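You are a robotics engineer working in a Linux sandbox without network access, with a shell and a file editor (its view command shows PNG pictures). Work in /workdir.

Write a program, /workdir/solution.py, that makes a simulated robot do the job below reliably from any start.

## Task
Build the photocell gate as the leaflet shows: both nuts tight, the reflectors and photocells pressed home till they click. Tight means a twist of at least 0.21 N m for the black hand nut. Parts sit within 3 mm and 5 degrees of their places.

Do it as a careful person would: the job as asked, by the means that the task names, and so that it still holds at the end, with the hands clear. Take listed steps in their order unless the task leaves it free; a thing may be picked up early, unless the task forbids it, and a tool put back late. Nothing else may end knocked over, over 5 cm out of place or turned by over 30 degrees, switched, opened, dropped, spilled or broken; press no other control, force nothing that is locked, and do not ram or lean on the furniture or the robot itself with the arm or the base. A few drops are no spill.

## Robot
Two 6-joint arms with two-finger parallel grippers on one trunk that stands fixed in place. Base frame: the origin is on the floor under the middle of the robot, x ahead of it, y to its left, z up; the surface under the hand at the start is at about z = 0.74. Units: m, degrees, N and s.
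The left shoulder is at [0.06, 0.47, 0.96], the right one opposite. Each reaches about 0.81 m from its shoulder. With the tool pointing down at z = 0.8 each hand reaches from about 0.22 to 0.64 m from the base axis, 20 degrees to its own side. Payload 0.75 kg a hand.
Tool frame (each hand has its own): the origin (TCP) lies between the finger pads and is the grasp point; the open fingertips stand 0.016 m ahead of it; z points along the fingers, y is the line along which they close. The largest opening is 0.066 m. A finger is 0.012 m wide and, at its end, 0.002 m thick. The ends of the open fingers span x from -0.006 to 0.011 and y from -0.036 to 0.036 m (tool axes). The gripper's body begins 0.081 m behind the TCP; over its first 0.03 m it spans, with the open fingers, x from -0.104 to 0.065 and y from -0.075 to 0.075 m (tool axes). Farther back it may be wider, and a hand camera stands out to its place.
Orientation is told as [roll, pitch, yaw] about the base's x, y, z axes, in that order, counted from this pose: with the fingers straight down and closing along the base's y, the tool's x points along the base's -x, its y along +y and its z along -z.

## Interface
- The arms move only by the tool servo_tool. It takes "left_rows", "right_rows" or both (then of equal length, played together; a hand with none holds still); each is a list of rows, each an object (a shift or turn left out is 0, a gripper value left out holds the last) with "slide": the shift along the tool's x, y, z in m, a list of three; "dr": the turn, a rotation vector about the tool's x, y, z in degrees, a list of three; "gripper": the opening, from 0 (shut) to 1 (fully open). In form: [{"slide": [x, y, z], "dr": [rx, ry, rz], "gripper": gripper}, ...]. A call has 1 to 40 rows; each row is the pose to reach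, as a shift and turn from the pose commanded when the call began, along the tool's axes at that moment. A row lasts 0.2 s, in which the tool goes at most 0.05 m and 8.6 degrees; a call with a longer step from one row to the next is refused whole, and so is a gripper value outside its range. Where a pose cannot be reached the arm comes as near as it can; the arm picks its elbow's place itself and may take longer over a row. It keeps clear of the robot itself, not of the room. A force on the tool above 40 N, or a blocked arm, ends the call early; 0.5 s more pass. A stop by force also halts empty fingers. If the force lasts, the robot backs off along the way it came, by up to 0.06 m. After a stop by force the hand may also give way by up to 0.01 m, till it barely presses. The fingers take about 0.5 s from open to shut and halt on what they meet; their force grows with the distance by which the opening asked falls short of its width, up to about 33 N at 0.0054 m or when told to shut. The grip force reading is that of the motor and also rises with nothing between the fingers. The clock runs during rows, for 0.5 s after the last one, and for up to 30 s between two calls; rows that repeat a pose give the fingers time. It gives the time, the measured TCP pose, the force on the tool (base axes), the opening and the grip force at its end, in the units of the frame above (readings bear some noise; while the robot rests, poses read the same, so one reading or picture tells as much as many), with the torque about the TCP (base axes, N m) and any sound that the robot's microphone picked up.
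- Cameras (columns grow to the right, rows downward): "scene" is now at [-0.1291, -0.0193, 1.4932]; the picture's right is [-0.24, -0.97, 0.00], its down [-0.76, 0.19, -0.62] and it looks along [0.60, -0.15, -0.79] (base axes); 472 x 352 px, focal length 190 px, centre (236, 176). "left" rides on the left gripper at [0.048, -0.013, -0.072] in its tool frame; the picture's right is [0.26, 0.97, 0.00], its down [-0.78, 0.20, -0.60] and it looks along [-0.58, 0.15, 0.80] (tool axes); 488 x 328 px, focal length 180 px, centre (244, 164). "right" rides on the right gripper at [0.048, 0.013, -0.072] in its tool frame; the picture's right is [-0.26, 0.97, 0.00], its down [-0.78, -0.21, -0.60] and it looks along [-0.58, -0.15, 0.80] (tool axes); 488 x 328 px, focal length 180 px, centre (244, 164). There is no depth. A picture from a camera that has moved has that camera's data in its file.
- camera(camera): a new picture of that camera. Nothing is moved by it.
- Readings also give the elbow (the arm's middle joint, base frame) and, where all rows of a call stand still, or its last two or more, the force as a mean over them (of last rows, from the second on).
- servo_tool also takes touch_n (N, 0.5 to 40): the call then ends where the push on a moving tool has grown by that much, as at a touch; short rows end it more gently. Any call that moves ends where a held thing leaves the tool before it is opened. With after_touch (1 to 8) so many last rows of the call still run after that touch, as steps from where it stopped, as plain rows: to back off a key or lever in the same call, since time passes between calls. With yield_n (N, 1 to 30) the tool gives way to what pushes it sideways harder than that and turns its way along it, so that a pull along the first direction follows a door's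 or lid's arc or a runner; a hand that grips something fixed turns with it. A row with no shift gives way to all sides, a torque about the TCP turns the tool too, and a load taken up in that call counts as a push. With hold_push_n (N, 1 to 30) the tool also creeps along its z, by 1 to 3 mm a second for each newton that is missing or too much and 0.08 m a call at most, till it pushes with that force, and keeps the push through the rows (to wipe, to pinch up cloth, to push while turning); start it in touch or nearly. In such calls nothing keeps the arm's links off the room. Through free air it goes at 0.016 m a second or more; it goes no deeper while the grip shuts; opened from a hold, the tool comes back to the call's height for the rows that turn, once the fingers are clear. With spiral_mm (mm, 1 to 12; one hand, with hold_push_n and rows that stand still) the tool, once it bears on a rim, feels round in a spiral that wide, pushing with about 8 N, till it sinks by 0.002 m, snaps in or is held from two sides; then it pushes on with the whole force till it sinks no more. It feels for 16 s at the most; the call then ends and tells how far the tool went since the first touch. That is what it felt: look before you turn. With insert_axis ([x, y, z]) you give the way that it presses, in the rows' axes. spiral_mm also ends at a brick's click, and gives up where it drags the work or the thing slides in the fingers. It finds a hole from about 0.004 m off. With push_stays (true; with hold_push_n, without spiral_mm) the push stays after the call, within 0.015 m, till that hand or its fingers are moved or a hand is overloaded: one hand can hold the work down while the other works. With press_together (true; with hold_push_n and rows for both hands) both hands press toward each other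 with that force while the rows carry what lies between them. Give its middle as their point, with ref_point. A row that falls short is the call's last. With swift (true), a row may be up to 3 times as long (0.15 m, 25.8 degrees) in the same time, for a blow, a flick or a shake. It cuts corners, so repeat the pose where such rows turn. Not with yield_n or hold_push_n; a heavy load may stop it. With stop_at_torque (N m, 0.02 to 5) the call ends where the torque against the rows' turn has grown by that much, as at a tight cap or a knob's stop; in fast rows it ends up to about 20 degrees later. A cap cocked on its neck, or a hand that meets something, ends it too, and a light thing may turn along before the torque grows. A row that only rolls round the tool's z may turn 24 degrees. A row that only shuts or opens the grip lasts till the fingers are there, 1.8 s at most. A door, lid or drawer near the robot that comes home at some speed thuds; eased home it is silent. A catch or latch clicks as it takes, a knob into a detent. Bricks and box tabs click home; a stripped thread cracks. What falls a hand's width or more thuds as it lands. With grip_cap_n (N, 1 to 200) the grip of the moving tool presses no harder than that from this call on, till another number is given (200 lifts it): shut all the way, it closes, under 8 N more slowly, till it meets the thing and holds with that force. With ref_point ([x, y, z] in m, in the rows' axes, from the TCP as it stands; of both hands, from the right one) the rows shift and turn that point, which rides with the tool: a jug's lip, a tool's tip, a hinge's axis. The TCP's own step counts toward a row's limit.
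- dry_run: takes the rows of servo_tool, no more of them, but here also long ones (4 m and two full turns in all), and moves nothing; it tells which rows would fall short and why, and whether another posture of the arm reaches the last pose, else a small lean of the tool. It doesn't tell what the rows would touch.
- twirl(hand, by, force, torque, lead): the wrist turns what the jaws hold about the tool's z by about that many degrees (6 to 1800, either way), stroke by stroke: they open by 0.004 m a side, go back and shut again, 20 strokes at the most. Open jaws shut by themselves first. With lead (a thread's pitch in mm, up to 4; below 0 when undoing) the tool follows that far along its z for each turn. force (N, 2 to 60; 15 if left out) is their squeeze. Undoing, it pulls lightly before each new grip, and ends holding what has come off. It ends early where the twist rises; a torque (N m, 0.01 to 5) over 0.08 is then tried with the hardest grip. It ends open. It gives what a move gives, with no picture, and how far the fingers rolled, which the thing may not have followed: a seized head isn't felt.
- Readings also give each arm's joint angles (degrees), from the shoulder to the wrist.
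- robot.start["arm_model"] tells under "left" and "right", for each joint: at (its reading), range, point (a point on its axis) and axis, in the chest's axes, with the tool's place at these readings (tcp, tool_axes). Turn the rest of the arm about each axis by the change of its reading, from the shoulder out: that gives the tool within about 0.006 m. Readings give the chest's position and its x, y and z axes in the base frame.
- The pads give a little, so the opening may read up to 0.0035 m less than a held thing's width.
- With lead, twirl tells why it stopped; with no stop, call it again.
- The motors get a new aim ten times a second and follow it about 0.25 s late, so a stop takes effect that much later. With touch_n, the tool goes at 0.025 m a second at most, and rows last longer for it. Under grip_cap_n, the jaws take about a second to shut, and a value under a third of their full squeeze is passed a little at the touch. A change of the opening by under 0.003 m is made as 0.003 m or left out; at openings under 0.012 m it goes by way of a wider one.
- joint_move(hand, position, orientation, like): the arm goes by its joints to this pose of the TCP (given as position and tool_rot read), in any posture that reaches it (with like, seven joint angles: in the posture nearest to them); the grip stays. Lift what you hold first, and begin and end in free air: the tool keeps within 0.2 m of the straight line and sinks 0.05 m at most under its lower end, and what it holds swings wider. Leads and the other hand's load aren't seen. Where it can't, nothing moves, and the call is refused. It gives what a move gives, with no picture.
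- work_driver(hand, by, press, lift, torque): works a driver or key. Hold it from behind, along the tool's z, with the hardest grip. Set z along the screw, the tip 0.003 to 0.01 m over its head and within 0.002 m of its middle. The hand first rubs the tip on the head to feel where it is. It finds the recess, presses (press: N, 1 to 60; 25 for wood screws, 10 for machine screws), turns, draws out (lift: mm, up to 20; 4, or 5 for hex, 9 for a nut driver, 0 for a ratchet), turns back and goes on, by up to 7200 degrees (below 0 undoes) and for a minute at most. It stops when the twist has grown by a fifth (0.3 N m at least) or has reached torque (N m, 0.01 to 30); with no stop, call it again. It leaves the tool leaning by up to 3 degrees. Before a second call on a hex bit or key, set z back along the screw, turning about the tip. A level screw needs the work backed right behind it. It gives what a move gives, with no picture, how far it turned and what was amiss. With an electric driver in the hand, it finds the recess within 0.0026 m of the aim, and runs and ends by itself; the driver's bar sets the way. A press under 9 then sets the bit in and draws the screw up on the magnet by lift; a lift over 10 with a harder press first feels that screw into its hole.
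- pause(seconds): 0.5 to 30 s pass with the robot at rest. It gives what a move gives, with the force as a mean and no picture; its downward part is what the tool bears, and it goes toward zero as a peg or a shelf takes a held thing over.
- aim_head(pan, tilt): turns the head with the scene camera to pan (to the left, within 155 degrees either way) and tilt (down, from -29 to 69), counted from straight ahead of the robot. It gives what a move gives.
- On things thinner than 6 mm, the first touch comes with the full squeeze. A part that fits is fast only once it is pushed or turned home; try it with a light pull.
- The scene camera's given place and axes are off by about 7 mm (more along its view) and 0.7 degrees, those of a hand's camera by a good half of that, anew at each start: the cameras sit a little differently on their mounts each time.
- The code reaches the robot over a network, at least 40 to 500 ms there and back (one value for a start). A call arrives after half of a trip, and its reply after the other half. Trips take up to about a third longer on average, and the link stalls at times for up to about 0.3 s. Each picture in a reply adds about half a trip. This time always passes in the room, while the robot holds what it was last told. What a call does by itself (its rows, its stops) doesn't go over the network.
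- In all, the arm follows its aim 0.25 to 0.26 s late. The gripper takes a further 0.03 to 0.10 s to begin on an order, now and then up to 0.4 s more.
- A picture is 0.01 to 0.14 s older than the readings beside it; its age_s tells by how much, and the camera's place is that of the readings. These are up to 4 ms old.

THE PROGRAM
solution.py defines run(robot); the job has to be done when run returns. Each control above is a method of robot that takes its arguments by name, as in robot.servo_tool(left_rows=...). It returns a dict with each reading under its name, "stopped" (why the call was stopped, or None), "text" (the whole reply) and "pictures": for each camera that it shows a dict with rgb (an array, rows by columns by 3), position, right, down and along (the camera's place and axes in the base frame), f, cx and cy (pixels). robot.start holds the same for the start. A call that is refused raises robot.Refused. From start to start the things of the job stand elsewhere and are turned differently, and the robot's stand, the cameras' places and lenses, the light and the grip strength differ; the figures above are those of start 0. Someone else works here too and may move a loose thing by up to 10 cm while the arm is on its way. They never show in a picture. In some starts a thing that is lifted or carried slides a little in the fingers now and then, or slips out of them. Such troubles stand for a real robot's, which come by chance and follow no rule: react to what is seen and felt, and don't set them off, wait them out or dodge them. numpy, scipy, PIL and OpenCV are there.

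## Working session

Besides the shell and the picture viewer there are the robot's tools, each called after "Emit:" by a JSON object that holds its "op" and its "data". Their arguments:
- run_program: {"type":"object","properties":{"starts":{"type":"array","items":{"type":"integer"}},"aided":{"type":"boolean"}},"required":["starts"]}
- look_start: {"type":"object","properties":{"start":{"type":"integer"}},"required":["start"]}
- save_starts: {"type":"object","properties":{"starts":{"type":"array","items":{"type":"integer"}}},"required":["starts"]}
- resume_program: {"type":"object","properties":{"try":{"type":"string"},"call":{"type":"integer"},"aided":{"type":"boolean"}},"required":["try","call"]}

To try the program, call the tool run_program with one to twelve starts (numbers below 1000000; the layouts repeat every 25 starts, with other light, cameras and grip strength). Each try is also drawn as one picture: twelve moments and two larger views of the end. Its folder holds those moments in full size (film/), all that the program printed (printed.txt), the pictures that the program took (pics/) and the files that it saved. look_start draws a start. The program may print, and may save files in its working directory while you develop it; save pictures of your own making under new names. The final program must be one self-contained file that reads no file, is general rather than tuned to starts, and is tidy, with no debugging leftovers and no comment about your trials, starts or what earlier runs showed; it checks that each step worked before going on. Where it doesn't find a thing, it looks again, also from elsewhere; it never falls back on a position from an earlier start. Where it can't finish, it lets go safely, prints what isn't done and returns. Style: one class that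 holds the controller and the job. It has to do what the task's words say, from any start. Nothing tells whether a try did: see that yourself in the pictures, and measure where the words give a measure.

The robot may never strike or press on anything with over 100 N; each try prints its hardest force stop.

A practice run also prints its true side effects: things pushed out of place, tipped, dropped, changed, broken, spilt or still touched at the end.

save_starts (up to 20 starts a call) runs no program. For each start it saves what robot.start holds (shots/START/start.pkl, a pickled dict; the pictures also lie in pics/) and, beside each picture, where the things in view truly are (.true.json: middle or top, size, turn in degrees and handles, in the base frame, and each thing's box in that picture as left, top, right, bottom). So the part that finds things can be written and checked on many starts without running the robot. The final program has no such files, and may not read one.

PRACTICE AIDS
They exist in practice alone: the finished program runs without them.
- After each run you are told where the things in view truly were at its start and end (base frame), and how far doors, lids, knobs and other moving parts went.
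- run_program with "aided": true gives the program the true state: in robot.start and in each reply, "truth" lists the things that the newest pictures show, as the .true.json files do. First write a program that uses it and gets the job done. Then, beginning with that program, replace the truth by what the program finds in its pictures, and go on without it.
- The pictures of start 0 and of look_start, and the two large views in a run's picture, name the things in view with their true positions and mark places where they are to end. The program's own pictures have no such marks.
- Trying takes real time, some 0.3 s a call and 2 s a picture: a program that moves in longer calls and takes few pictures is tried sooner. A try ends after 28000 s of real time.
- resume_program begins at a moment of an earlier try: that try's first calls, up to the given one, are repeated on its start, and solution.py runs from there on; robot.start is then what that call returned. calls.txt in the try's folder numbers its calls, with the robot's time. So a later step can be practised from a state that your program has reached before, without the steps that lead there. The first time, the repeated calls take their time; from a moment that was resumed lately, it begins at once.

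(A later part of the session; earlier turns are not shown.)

View /tmp/m.png

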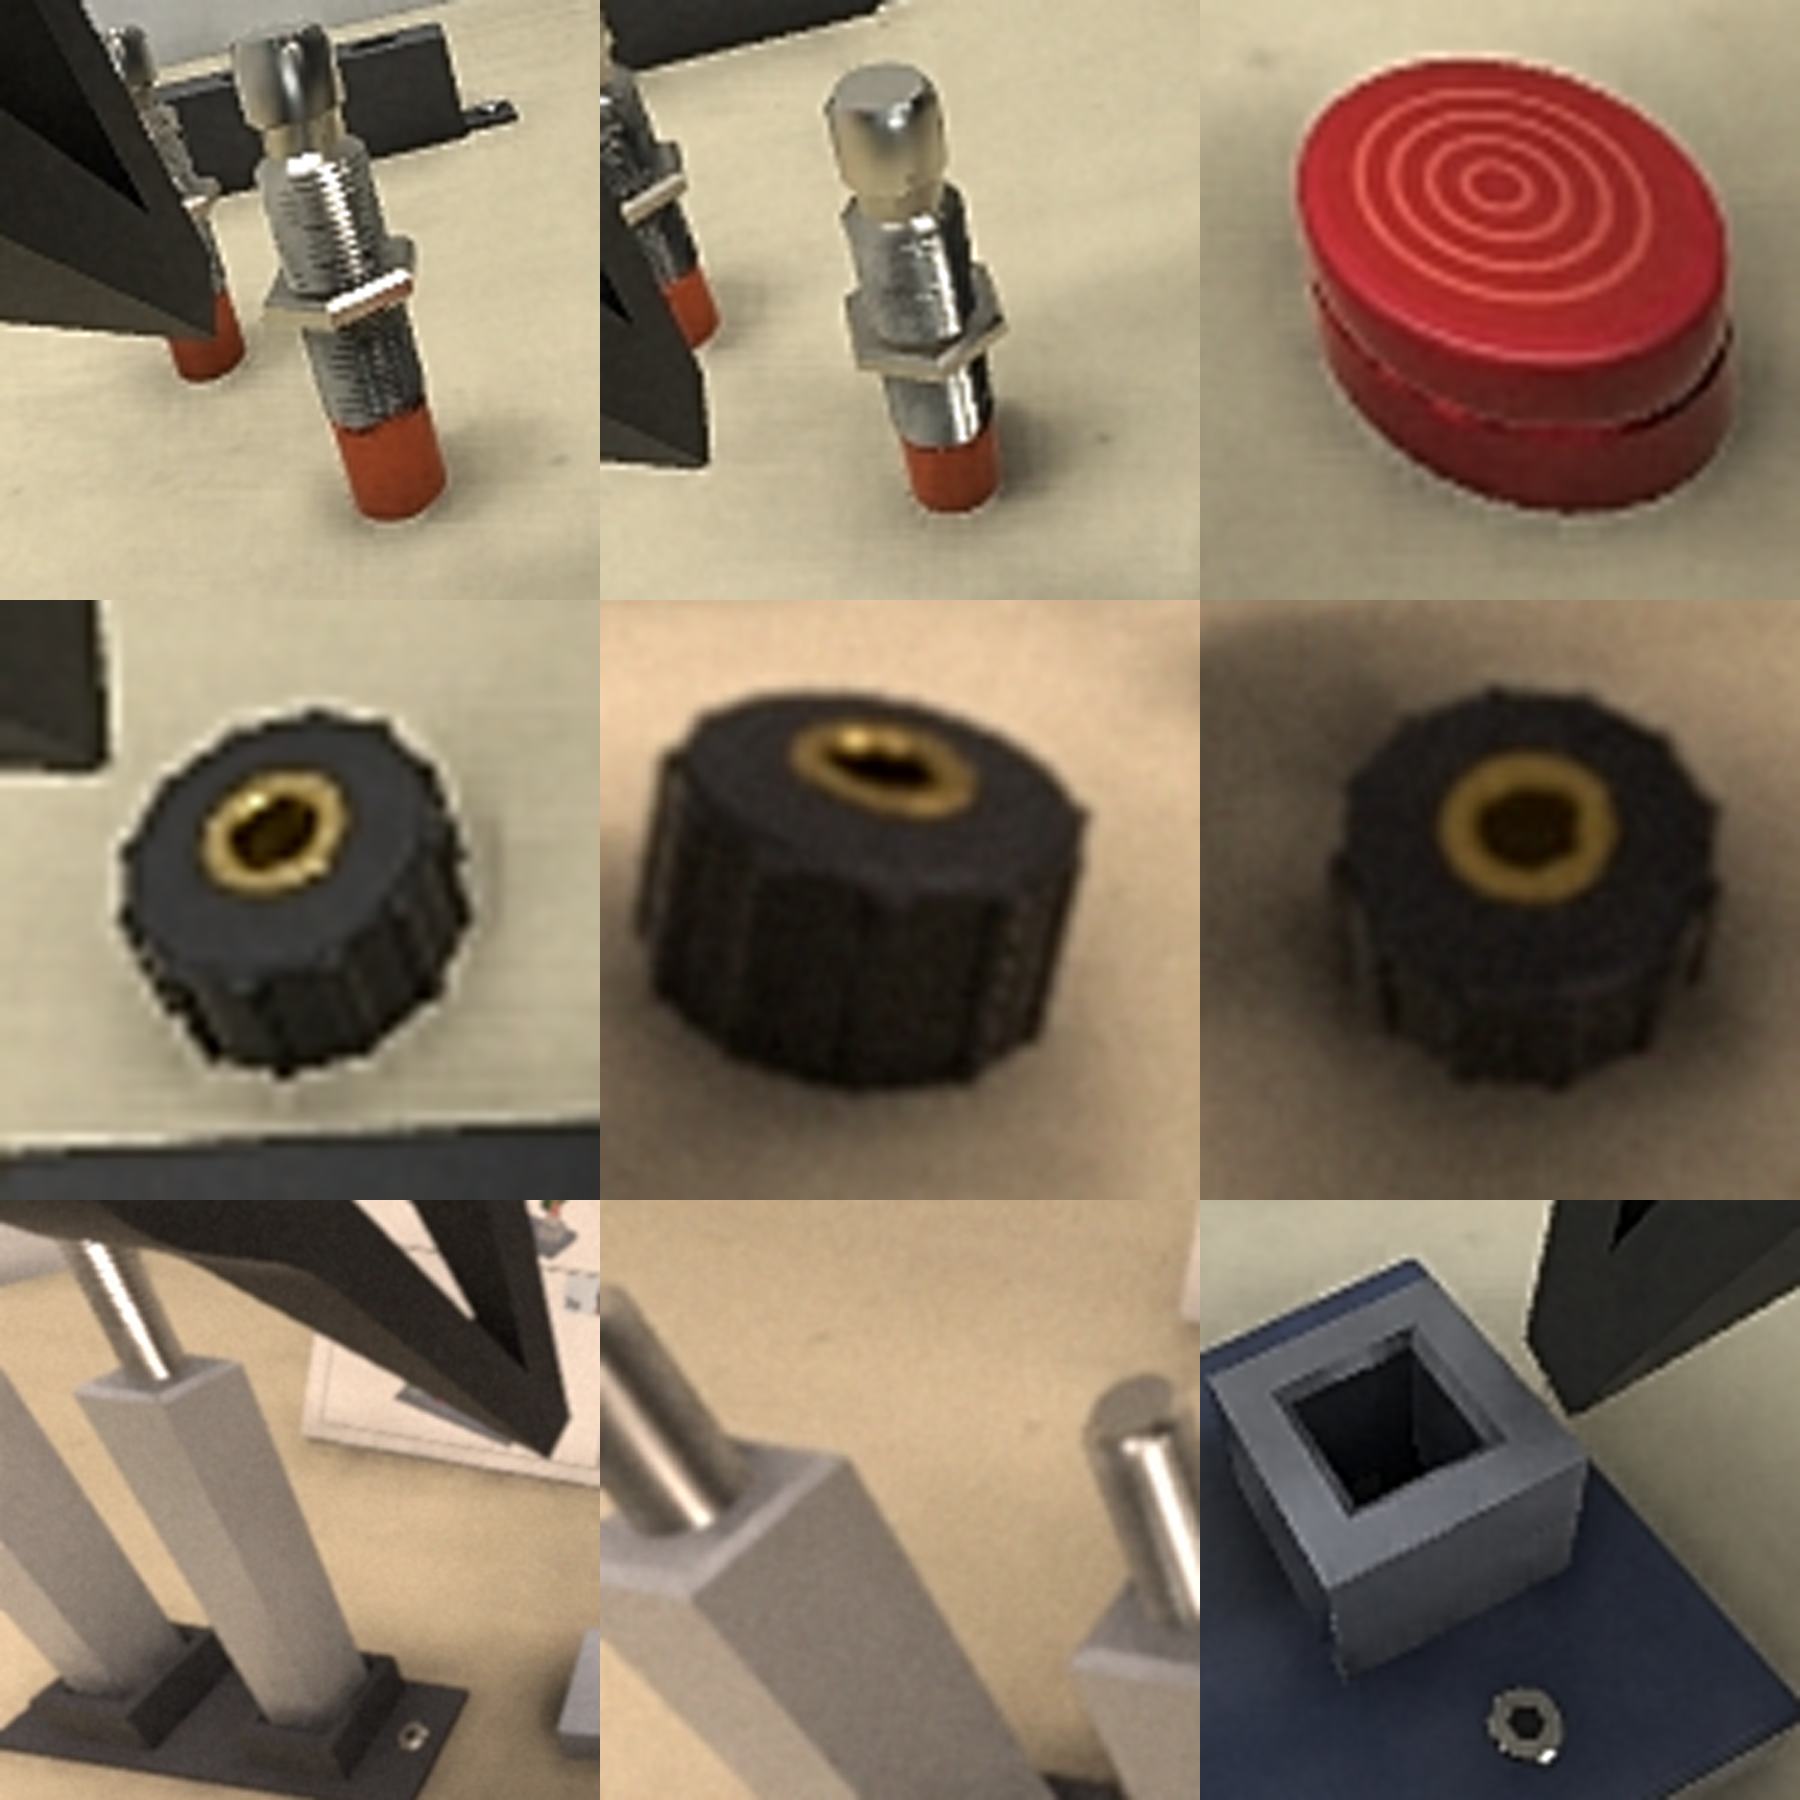

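```bash
cd /workdir; ls -la; cat kin.py; cat lib0.py; cat lay.py
```

```text
total 38036
drwxr-xr-x  7 agent agent     4096 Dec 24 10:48 .
drwxr-xr-x 22 root  root      4096 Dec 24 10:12 ..
-rw-r--r--  1 agent agent      718 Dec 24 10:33 an1.py
-rw-r--r--  1 agent agent      939 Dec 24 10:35 an2.py
-rw-r--r--  1 agent agent     2154 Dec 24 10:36 an3.py
-rw-r--r--  1 agent agent     3732 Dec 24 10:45 an4.py
-rw-r--r--  1 agent agent      509 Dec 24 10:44 an5.py
-rw-r--r--  1 agent agent     5096 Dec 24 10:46 an6.py
-rw-r--r--  1 agent agent      540 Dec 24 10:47 an7.py
-rw-r--r--  1 agent agent     1675 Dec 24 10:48 an8.py
-rw-r--r--  1 agent agent 38843662 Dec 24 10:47 fit15.pkl
-rw-r--r--  1 agent agent     4064 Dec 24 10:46 he.npy
-rw-r--r--  1 agent agent     1883 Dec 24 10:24 kin.py
-rw-r--r--  1 agent agent      690 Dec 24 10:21 lay.py
-rw-r--r--  1 agent agent     1464 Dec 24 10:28 lib0.py
-rw-r--r--  1 agent agent      815 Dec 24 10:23 mont.py
drwxr-xr-x  2 agent agent     4096 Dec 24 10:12 pics
drwxr-xr-x  6 agent agent     4096 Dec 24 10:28 runs
drwxr-xr-x 42 agent agent     4096 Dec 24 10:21 shots
-rw-r--r--  1 agent agent     4185 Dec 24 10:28 solution.py
drwxr-xr-x  2 agent agent     4096 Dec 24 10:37 src
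drwxr-xr-x  3 agent agent     4096 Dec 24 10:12 start0
-rw-r--r--  1 agent agent     5593 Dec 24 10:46 vis0.py
import numpy as np
from scipy.spatial.transform import Rotation as Rot
R0=np.diag([-1.,1.,-1.])
def rpy2R(r): return Rot.from_euler('xyz',r,degrees=True).as_matrix()@R0
def R2rpy(R): return Rot.from_matrix(R@R0.T).as_euler('xyz',degrees=True)
def Rz(a): c,s=np.cos(a),np.sin(a); return np.array([[c,-s,0],[s,c,0],[0,0,1.]])
def Ry(a): c,s=np.cos(a),np.sin(a); return np.array([[c,0,s],[0,1.,0],[-s,0,c]])
def Rx(a): c,s=np.cos(a),np.sin(a); return np.array([[1.,0,0],[0,c,-s],[0,s,c]])
SH={'left':np.array([0.06,0.47,0.96]),'right':np.array([0.06,-0.47,0.96])}
SG={'left':np.array([-1,1,1,-1,1,-1.]),'right':np.ones(6)}
UP=np.array([0.05955,0,0.3]); L2=0.3; L3=0.1997
def fk(h,q):
    q=np.radians(q)*SG[h]
    R=Rz(q[0])@Ry(q[1]); p=SH[h]+R@UP
    R=R@Ry(q[2]); p=p+R[:,2]*L2
    R=R@Rz(q[3])@Ry(q[4])@Rz(q[5]); p=p+R[:,2]*L3
    return p,R
def ik(h,p,R):
    w=np.array(p)-R[:,2]*L3-SH[h]
    a=np.arctan2(w[1],w[0]); r=np.hypot(w[0],w[1]); d=np.hypot(r,w[2]); L1=np.linalg.norm(UP); off=np.arctan2(UP[0],UP[2])
    if d>=L1+L2: return None
    b=np.arccos((L1*L1+d*d-L2*L2)/(2*L1*d)); e=np.pi-np.arccos((L1*L1+L2*L2-d*d)/(2*L1*L2))
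    q2=np.arctan2(r,w[2])-b-off; q3=e+off
    M=(Rz(a)@Ry(q2+q3)).T@R
    q5=np.arccos(np.clip(M[2,2],-1,1)); q4=np.arctan2(M[1,2],M[0,2]); q6=np.arctan2(M[2,1],-M[2,0])
    return np.degrees([a,q2,q3,q4,q5,q6])*SG[h]
if __name__=='__main__':
    import pickle
    for s in range(5):
        d=pickle.load(open(f'shots/{s}/start.pkl','rb'))
        for h in SH:
            m=d['arm_model'][h]; q=np.delete(m['at'],2)
            p,R=fk(h,q); P=d[h+'_position']; Q=rpy2R(d[h+'_tool_rot'])
            c=d['pictures'][h]; C=np.c_[c['right'],c['down'],c['along']]
            print(np.round((p-P)*1e3,1),np.round(Rot.from_matrix(R@Q.T).as_rotvec(degrees=True),2),np.round(ik(h,P,Q)-q,2),np.round(R.T@(c['position']-P),4),np.round(R.T@C,4).T.ravel())
import pickle
class X:
    def __init__(s,robot):
        s.r=robot; s.last=robot.start; s.log=[]; s.cmd={}
    def pose(s,h): return np.array(s.last[h+'_position']),rpy2R(s.last[h+'_tool_rot'])
    def jm(s,h,p,r):
        s.last=s.r.joint_move(hand=h,position=list(p),orientation=list(r)); s.cmd[h]=(np.array(p,float),rpy2R(r)); s.rec(h,'jm'); print(s.last['text'][-300:])
    def rec(s,h,tag,**k):
        s.log.append(dict(h=h,tag=tag,cmd=s.cmd[h],state={k:v for k,v in s.last.items() if k not in('pictures','truth')},**k))
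    def move(s,h,p,R,step=0.04,ang=7,g=None,hold=0,tag='mv',**k):
        q=ik(h,p,R)
        if q is None or q[1]>68: print('UNREACHABLE',h,p,q); return None
        p0,Rc=s.cmd[h]
        d=Rc.T@(np.array(p)-p0); rv=Rot.from_matrix(Rc.T@R).as_rotvec(degrees=True)
        n=int(max(1,np.ceil(np.linalg.norm(d)/step),np.ceil(np.linalg.norm(rv)/ang)))
        rows=[{'slide':(d*(i+1)/n).tolist(),'dr':(rv*(i+1)/n).tolist()} for i in range(n)]
        if g is not None:
            for r in rows: r['gripper']=g
        rows+=[rows[-1]]*hold
        s.last=s.r.servo_tool(**{h+'_rows':rows},**k)
        s.cmd[h]=(np.array(p,float),R)
        s.rec(h,tag)
        if s.last['stopped']: print(s.last['stopped'])
        return s.last
    def pic(s,h,tag=''):
        r=s.r.camera(camera=h)
        s.log[-1].update(pic=r['pictures'][h],truth=r.get('truth'),cam=h)
        return r
    def save(s): pickle.dump(s.log,open('log.pkl','wb'))
import json,pickle
for s in range(27):
    T={}
    for c in ['scene','left','right']:
        for t in json.load(open(f'shots/{s}/pics/000_{c}.true.json'))['things']:
            T[(t['name'],tuple(t['centre']))]=t
    d=pickle.load(open(f'shots/{s}/start.pkl','rb'))
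    print('==',s,d['pictures']['scene']['position'],d['pictures']['scene']['f'],d['pictures']['left']['f'],d['pictures']['left']['rgb'].shape, d['chest position'], d['chest axes'][0])
    by={}
    for (n,c),t in T.items(): by.setdefault(n,[]).append((c,t['yaw'],t['tilt'],t['size']))
    for n in sorted(by): print('  ',n,by[n][0][3],' '.join(f"({c[0]:.3f},{c[1]:.3f},{c[2]:.3f} y{y:.0f} t{ti})" for c,y,ti,_ in by[n]))
```

```bash
cd /workdir; cat vis0.py; cat an4.py
```

```text
import numpy as np, cv2
from types import SimpleNamespace as NS
from scipy.spatial import ConvexHull
from scipy.spatial.transform import Rotation as Rot
from kin import *
def pose(p=(0,0,0),R=np.eye(3)):
    T=np.eye(4);T[:3,:3]=R;T[:3,3]=p;return T
def inv(T): return pose(-T[:3,:3].T@T[:3,3],T[:3,:3].T)
def app(T,P): return np.asarray(P)@T[:3,:3].T+T[:3,3]
def tw(v): return pose(v[:3],Rot.from_rotvec(v[3:]).as_matrix())
def untw(T): return np.r_[T[:3,3],Rot.from_matrix(T[:3,:3]).as_rotvec()]
def box(a,b,x=0,y=0): return np.array([[a,b],[-a,b],[-a,-b],[a,-b]])/2+[x,y]
def disc(d,x=0,y=0,n=24,ph=0):
    t=np.arange(n)*2*np.pi/n+ph; return np.c_[np.cos(t),np.sin(t)]*d/2+[x,y]
def shape(prisms,rims=(),step=0.002):
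    S=[];planes=[]
    def line(a,b,n1,n2,always,tag):
        L=np.linalg.norm(b-a);n=max(1,int(round(L/step+0.013)))
        for k in range(n): S.append(np.r_[a+(b-a)*(k+.5)/n,(b-a)/L,n1,n2,L/n,always,tag])
    up=np.array([0,0,1.])
    def walls(poly):
        d=np.roll(poly,-1,0)-poly;n=np.c_[d[:,1],-d[:,0],0*d[:,0]];return n/np.linalg.norm(n,axis=1)[:,None]
    for t,(poly,z0,z1,top) in enumerate(prisms):
        n=walls(poly)
        planes.append(np.vstack([np.c_[n,-(n[:,:2]*poly).sum(1)],[0,0,1,-z1],[0,0,-1,z0]]))
        for i in range(len(poly)):
            a,b=poly[i],poly[(i+1)%len(poly)]
            line(np.r_[a,z1],np.r_[b,z1],up,n[i],top,t); line(np.r_[a,z0],np.r_[b,z0],-up,n[i],0,t); line(np.r_[a,z0],np.r_[a,z1],n[i-1],n[i],0,t)
    for t,(poly,z) in enumerate(rims):
        n=walls(poly)
        for i in range(len(poly)): line(np.r_[poly[i],z],np.r_[poly[(i+1)%len(poly)],z],up,-n[i],1,100+t)
    S=np.array(S)
    return NS(P=S[:,:3],T=S[:,3:6],A=S[:,6:9],B=S[:,9:12],L=S[:,12],always=S[:,13]>0,tag=S[:,14].astype(int),planes=planes)
def hidden(eye,P,planes,grow=0.,skip=0.0):
    """segments eye->P against convex solids, all in the solids' frame"""
    out=np.zeros(len(P),bool);D=P-eye;L=np.linalg.norm(D,axis=1)
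    for pl in planes:
        e=pl[:,:3]@eye+pl[:,3]-grow; d=D@pl[:,:3].T
        d=np.where(np.abs(d)<1e-12,1e-12,d);t=-e/d
        t0=np.where(d<0,t,0).max(1);t1=np.where(d>0,t,np.inf).min(1)
        out|=(t0<np.minimum(t1,1-skip/L))
    return out
def proj(f,Q): return np.c_[f*Q[:,0]/Q[:,2]+243.5,f*Q[:,1]/Q[:,2]+163.5]
def samples(sh,T,f,occ=()):
    """T: shape in camera frame"""
    eye=inv(T)[:3,3];V=eye-sh.P;V/=np.linalg.norm(V,axis=1)[:,None]
    a=(sh.A*V).sum(1);b=(sh.B*V).sum(1)
    i=np.flatnonzero((a*b<0)|(sh.always&(a>0.1)))
    Q=app(T,sh.P[i]);ok=Q[:,2]>0.02;i=i[ok];Q=Q[ok]
    uv=proj(f,Q);ok=(uv>3).all(1)&(uv<[484,324]).all(1);i=i[ok];Q=Q[ok];uv=uv[ok]
    ok=~hidden(eye,sh.P[i]+1e-4*(sh.A[i]+sh.B[i])+2e-4*sh.A[i]*sh.always[i,None],sh.planes,-1e-4)
    for planes,To,grow in occ:
        Ti=inv(To);ok&=~hidden(Ti[:3,3],app(Ti,Q),planes,grow)
    i=i[ok];Q=Q[ok];uv=uv[ok]
    t=(proj(f,Q+1e-4*sh.T[i]@T[:3,:3].T)-uv)/1e-4;l=np.linalg.norm(t,axis=1)+1e-9
    n=np.c_[t[:,1],-t[:,0]]/l[:,None]
    o=np.where(sh.always[i,None],sh.B[i],sh.A[i]+sh.B[i])
    o=proj(f,Q+1e-4*o@T[:3,:3].T)-uv
    n*=np.sign((n*o).sum(1))[:,None]
    return NS(i=i,uv=uv,n=n,w=np.minimum(l*sh.L[i]/3,1))
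def profiles(img,uv,n,s):
    m=(uv[:,None]+n[:,None]*s[None,:,None]).astype(np.float32)
    return cv2.remap(img,m[...,0],m[...,1],cv2.INTER_LINEAR,borderMode=cv2.BORDER_REPLICATE)
def match(img,uv,n,r):
    s=np.arange(-r-2,r+2.01,0.5);p=profiles(img,uv,n,s)
    g=np.linalg.norm(p[:,4:]-p[:,:-4],axis=2);s=s[2:-2]
    pk=(g[:,1:-1]>=g[:,:-2])&(g[:,1:-1]>g[:,2:])
    sc=pk*g[:,1:-1]/(g[:,1:-1]+30)*np.exp(-0.5*(s[1:-1]/r)**2)
    k=sc.argmax(1)+1;j=np.arange(len(k));a,b,c=g[j,k-1],g[j,k],g[j,k+1]
    d=s[k]+0.25*(a-c)/np.minimum(a-2*b+c,-1e-6)
    return d,np.where(sc.max(1)>0,b*b/(b*b+25**2),0)
FD=np.array([0.,0,0])
def finger(w):
    A=np.array([[9.1,0,14.2],[-0.8,0,13.9],[9.1,1,14.2],[-0.8,1,13.9],[21.5,5,-41],[21.8,21.6,-39.7],[-17,0,-60],[-17,25,-60],[21,6,-61],[21,25,-61]])*1e-3
    B=np.array([[x,y,z] for x,z in [(22,-40),(27,-45),(29,-51),(27,-58),(22,-61),(22,-85),(-20,-85),(-17,-58)] for y in(5,25.5)])*1e-3
    return [ConvexHull((H+FD+[0,w/2,0])*[1,s,1]).equations for H in (A,B) for s in(1,-1)]
CAMR={'left':np.array([[0.2565,0.9665,0],[-0.7752,0.2057,-0.5973],[-0.5773,0.1532,0.802]]).T,'right':np.array([[-0.2565,0.9665,0],[-0.7752,-0.2057,-0.5973],[-0.5773,-0.1532,0.802]]).T}
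for h in CAMR: CAMR[h]=Rot.from_matrix(CAMR[h]).as_matrix()
CAM={'left':pose([0.048,-0.013,-0.072],CAMR['left']),'right':pose([0.048,0.013,-0.072],CAMR['right'])}
def campose(p): return pose(p['position'],Rot.from_matrix(np.c_[p['right'],p['down'],p['along']]).as_matrix())
def draw(img,S,scale=3):
    m=cv2.resize(img[...,::-1].astype(np.uint8),None,fx=scale,fy=scale,interpolation=cv2.INTER_CUBIC)
    for uv,col in S:
        for u in uv: cv2.circle(m,(int(round((u[0]+.5)*scale*16-8)),int(round((u[1]+.5)*scale*16-8))),12,col,-1,cv2.LINE_AA,4)
    return m[::-1,::-1].copy()
FG=np.array([7.1,0.63,17.7,-2.54,0.02,16.09,19.42,28.04,-43.75,-25.83,6.52,-48.38])*1e-3
def finger(w):
    A=np.array([[7.5,0,16.3],[-2.5,0,16.1],[7.5,1,16.3],[-2.5,1,16.1],[19,5,-40],[19.5,23,-39],[-20,0,-58],[-20,25,-58],[19,6,-60],[19,25,-60]])*1e-3
    B=np.array([[x,y,z] for x,z in [(19.5,-38.5),(24.5,-43.5),(26.5,-49.5),(24.5,-56.5),(19.5,-60),(19.5,-85),(-22,-85),(-20,-57)] for y in(5,25.5)])*1e-3
    return [np.unique(ConvexHull((H+[0,w/2,0])*[1,s,1]).equations.round(7),axis=0) for H in (A,B) for s in(1,-1)]
def jac(f,Q,n):
    a=np.c_[f*n/Q[:,2:],-f*(n*Q[:,:2]).sum(1)/Q[:,2]**2]
    return np.c_[a,np.cross(Q,a)]
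from vis0 import *
import pickle
np.set_printoptions(linewidth=200,suppress=True,precision=2)
def flines(w,g):
    tn,tf,ko,fb=g.reshape(4,3)
    S=[]
    for s in(1,-1):
        for a,b,n,ins in((tn,tf,6,ko),(tn,ko,24,fb),(tf,fb,24,ko)):
            t=np.linspace(0.2,0.8,n) if n==6 else np.linspace(0.04,0.85,n)
            S.append(np.c_[(a+(b-a)*t[:,None]+[0,w/2,0])*[1,s,1],np.tile(np.r_[(b-a)*[1,s,1],(ins-a)*[1,s,1]],(n,1))])
    return np.vstack(S)
def camT(h,x): return pose(CAM[h][:3,3]+x[:3],CAMR[h]@Rot.from_rotvec(x[3:]).as_matrix())
def fproj(h,x,w,g):
    T=inv(camT(h,x));S=flines(w,g);uv=proj(180.2,app(T,S[:,:3]))
    t=proj(180.2,app(T,S[:,:3]+1e-3*S[:,3:6]))-uv;n=np.c_[t[:,1],-t[:,0]];n/=np.linalg.norm(n,axis=1)[:,None]
    n*=-np.sign(((proj(180.2,app(T,S[:,:3]+1e-3*S[:,6:]))-uv)*n).sum(1))[:,None]
    return uv,n
def fmatch(img,uv,n,r):
    s=np.arange(-r-2,r+2.01,0.5);p=profiles(img,uv,n,s).mean(2)
    g=p[:,4:]-p[:,:-4];s=s[2:-2]
    sc=g[:,1:-1]/(p[:,1:-5]+20)*(g[:,1:-1]>=g[:,:-2])*(g[:,1:-1]>g[:,2:])*np.exp(-0.5*(s[1:-1]/r)**2)
    k=sc.argmax(1)+1;j=np.arange(len(k));a,b,c=g[j,k-1],g[j,k],g[j,k+1]
    ok=(uv>3).all(1)&(uv<[484,324]).all(1)
    return s[k]+0.25*(a-c)/np.minimum(a-2*b+c,-1e-6),np.clip(b/40,0,1)*ok*(sc.max(1)>0)
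GR=np.stack(np.meshgrid(*[np.arange(-12,12.1,1.2)]*3),-1).reshape(-1,3)*1e-3
def coarse(h,img,w,g):
    lg=cv2.GaussianBlur(np.log(img.mean(2)+10),(0,0),2.5);gx=cv2.Sobel(lg,cv2.CV_32F,1,0)/8;gy=cv2.Sobel(lg,cv2.CV_32F,0,1)/8
    uv,n=fproj(h,np.zeros(6),w,g);Q=app(inv(CAM[h]),flines(w,g)[:,:3])[None]-(GR@CAMR[h])[:,None]
    u=proj(180.2,Q.reshape(-1,3)).reshape(len(GR),-1,2).astype(np.float32)
    s=cv2.remap(gx,u,None,cv2.INTER_LINEAR)*n[:,0]+cv2.remap(gy,u,None,cv2.INTER_LINEAR)*n[:,1]
    return np.tanh(s/0.1).mean(1)
def fit(h,views,g):
    x=np.r_[GR[np.argmax(sum(coarse(h,img,w,g) for img,w in views))],0,0,0]
    for r in(6,4,3,2,2,2):
        H=np.diag(1/np.r_[[0.004]*3,[0.005]*3]**2);b=-H@x;M=[]
        for img,w in views:
            uv,n=fproj(h,x,w,g);d,wt=fmatch(img,uv,n,r);wt=wt/(1+(d/(r/3))**2)
            J=np.array([((fproj(h,x+1e-6*e,w,g)[0]-uv)*n).sum(1)/1e-6 for e in np.eye(6)]).T
            H+=J.T@(J*wt[:,None])*4;b+=J.T@(wt*d)*4;M.append((w,uv,n,d,wt,J))
        dx=np.linalg.solve(H,b);x=x+dx
    M=[(w,uv,n,d-J@dx,wt,J) for w,uv,n,d,wt,J in M]
    return x,M,H
if __name__=='__main__':
    D=[]
    for s in range(40):
        d=pickle.load(open(f'shots/{s}/start.pkl','rb'))
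        for h in('left','right'): D.append((h,[(d['pictures'][h]['rgb'].astype(np.float32),0.0661)]))
    L=[e for e in pickle.load(open('runs/006_start15/log.pkl','rb')) if 'pic' in e and e['tag']=='far']
    for h in('left','right'): D.append((h,[(e['pic']['rgb'].astype(np.float32),e['state'][h+'_gripper_width']) for e in L if e['cam']==h and e['state'][h+'_gripper_width']>0.01][:12]))
    g=np.array([8.91,-0.3,14.29,-1.03,-0.28,13.82,21.23,21.75,-40.09,-17.33,0.4,-58.28])*1e-3
    for it in range(6):
        F=[fit(h,v,g) for h,v in D]
        X=np.array([f[0] for f in F]);print('meanL',X[:80:2].mean(0)*1e3,'R',X[1:80:2].mean(0)*1e3,'sd',X[:80].std(0)*1e3,'res',np.sort([np.median(abs(f[1][0][3])) for f in F])[[0,20,40,60,76,78,79,80,81]])
        A=np.eye(12)/0.003**2;B=np.zeros(12)
        for (h,_),(x,M,H) in zip(D,F):
            C=np.zeros((6,12))
            for w,uv,n,d,wt,J in M:
                K=np.array([((fproj(h,x,w,g+1e-6*e)[0]-fproj(h,x,w,g)[0])*n).sum(1)/1e-6 for e in np.eye(12)]).T
                A+=K.T@(K*wt[:,None])*4;B+=K.T@(wt*d)*4;C+=J.T@(K*wt[:,None])*4
            A-=C.T@np.linalg.solve(H,C)
        g=g+np.linalg.solve(A,B);print(g*1e3)
    print(X[[0,1,2,3,4,5,6,7,30,31,80,81]]*1e3); np.save('he.npy',X)
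```

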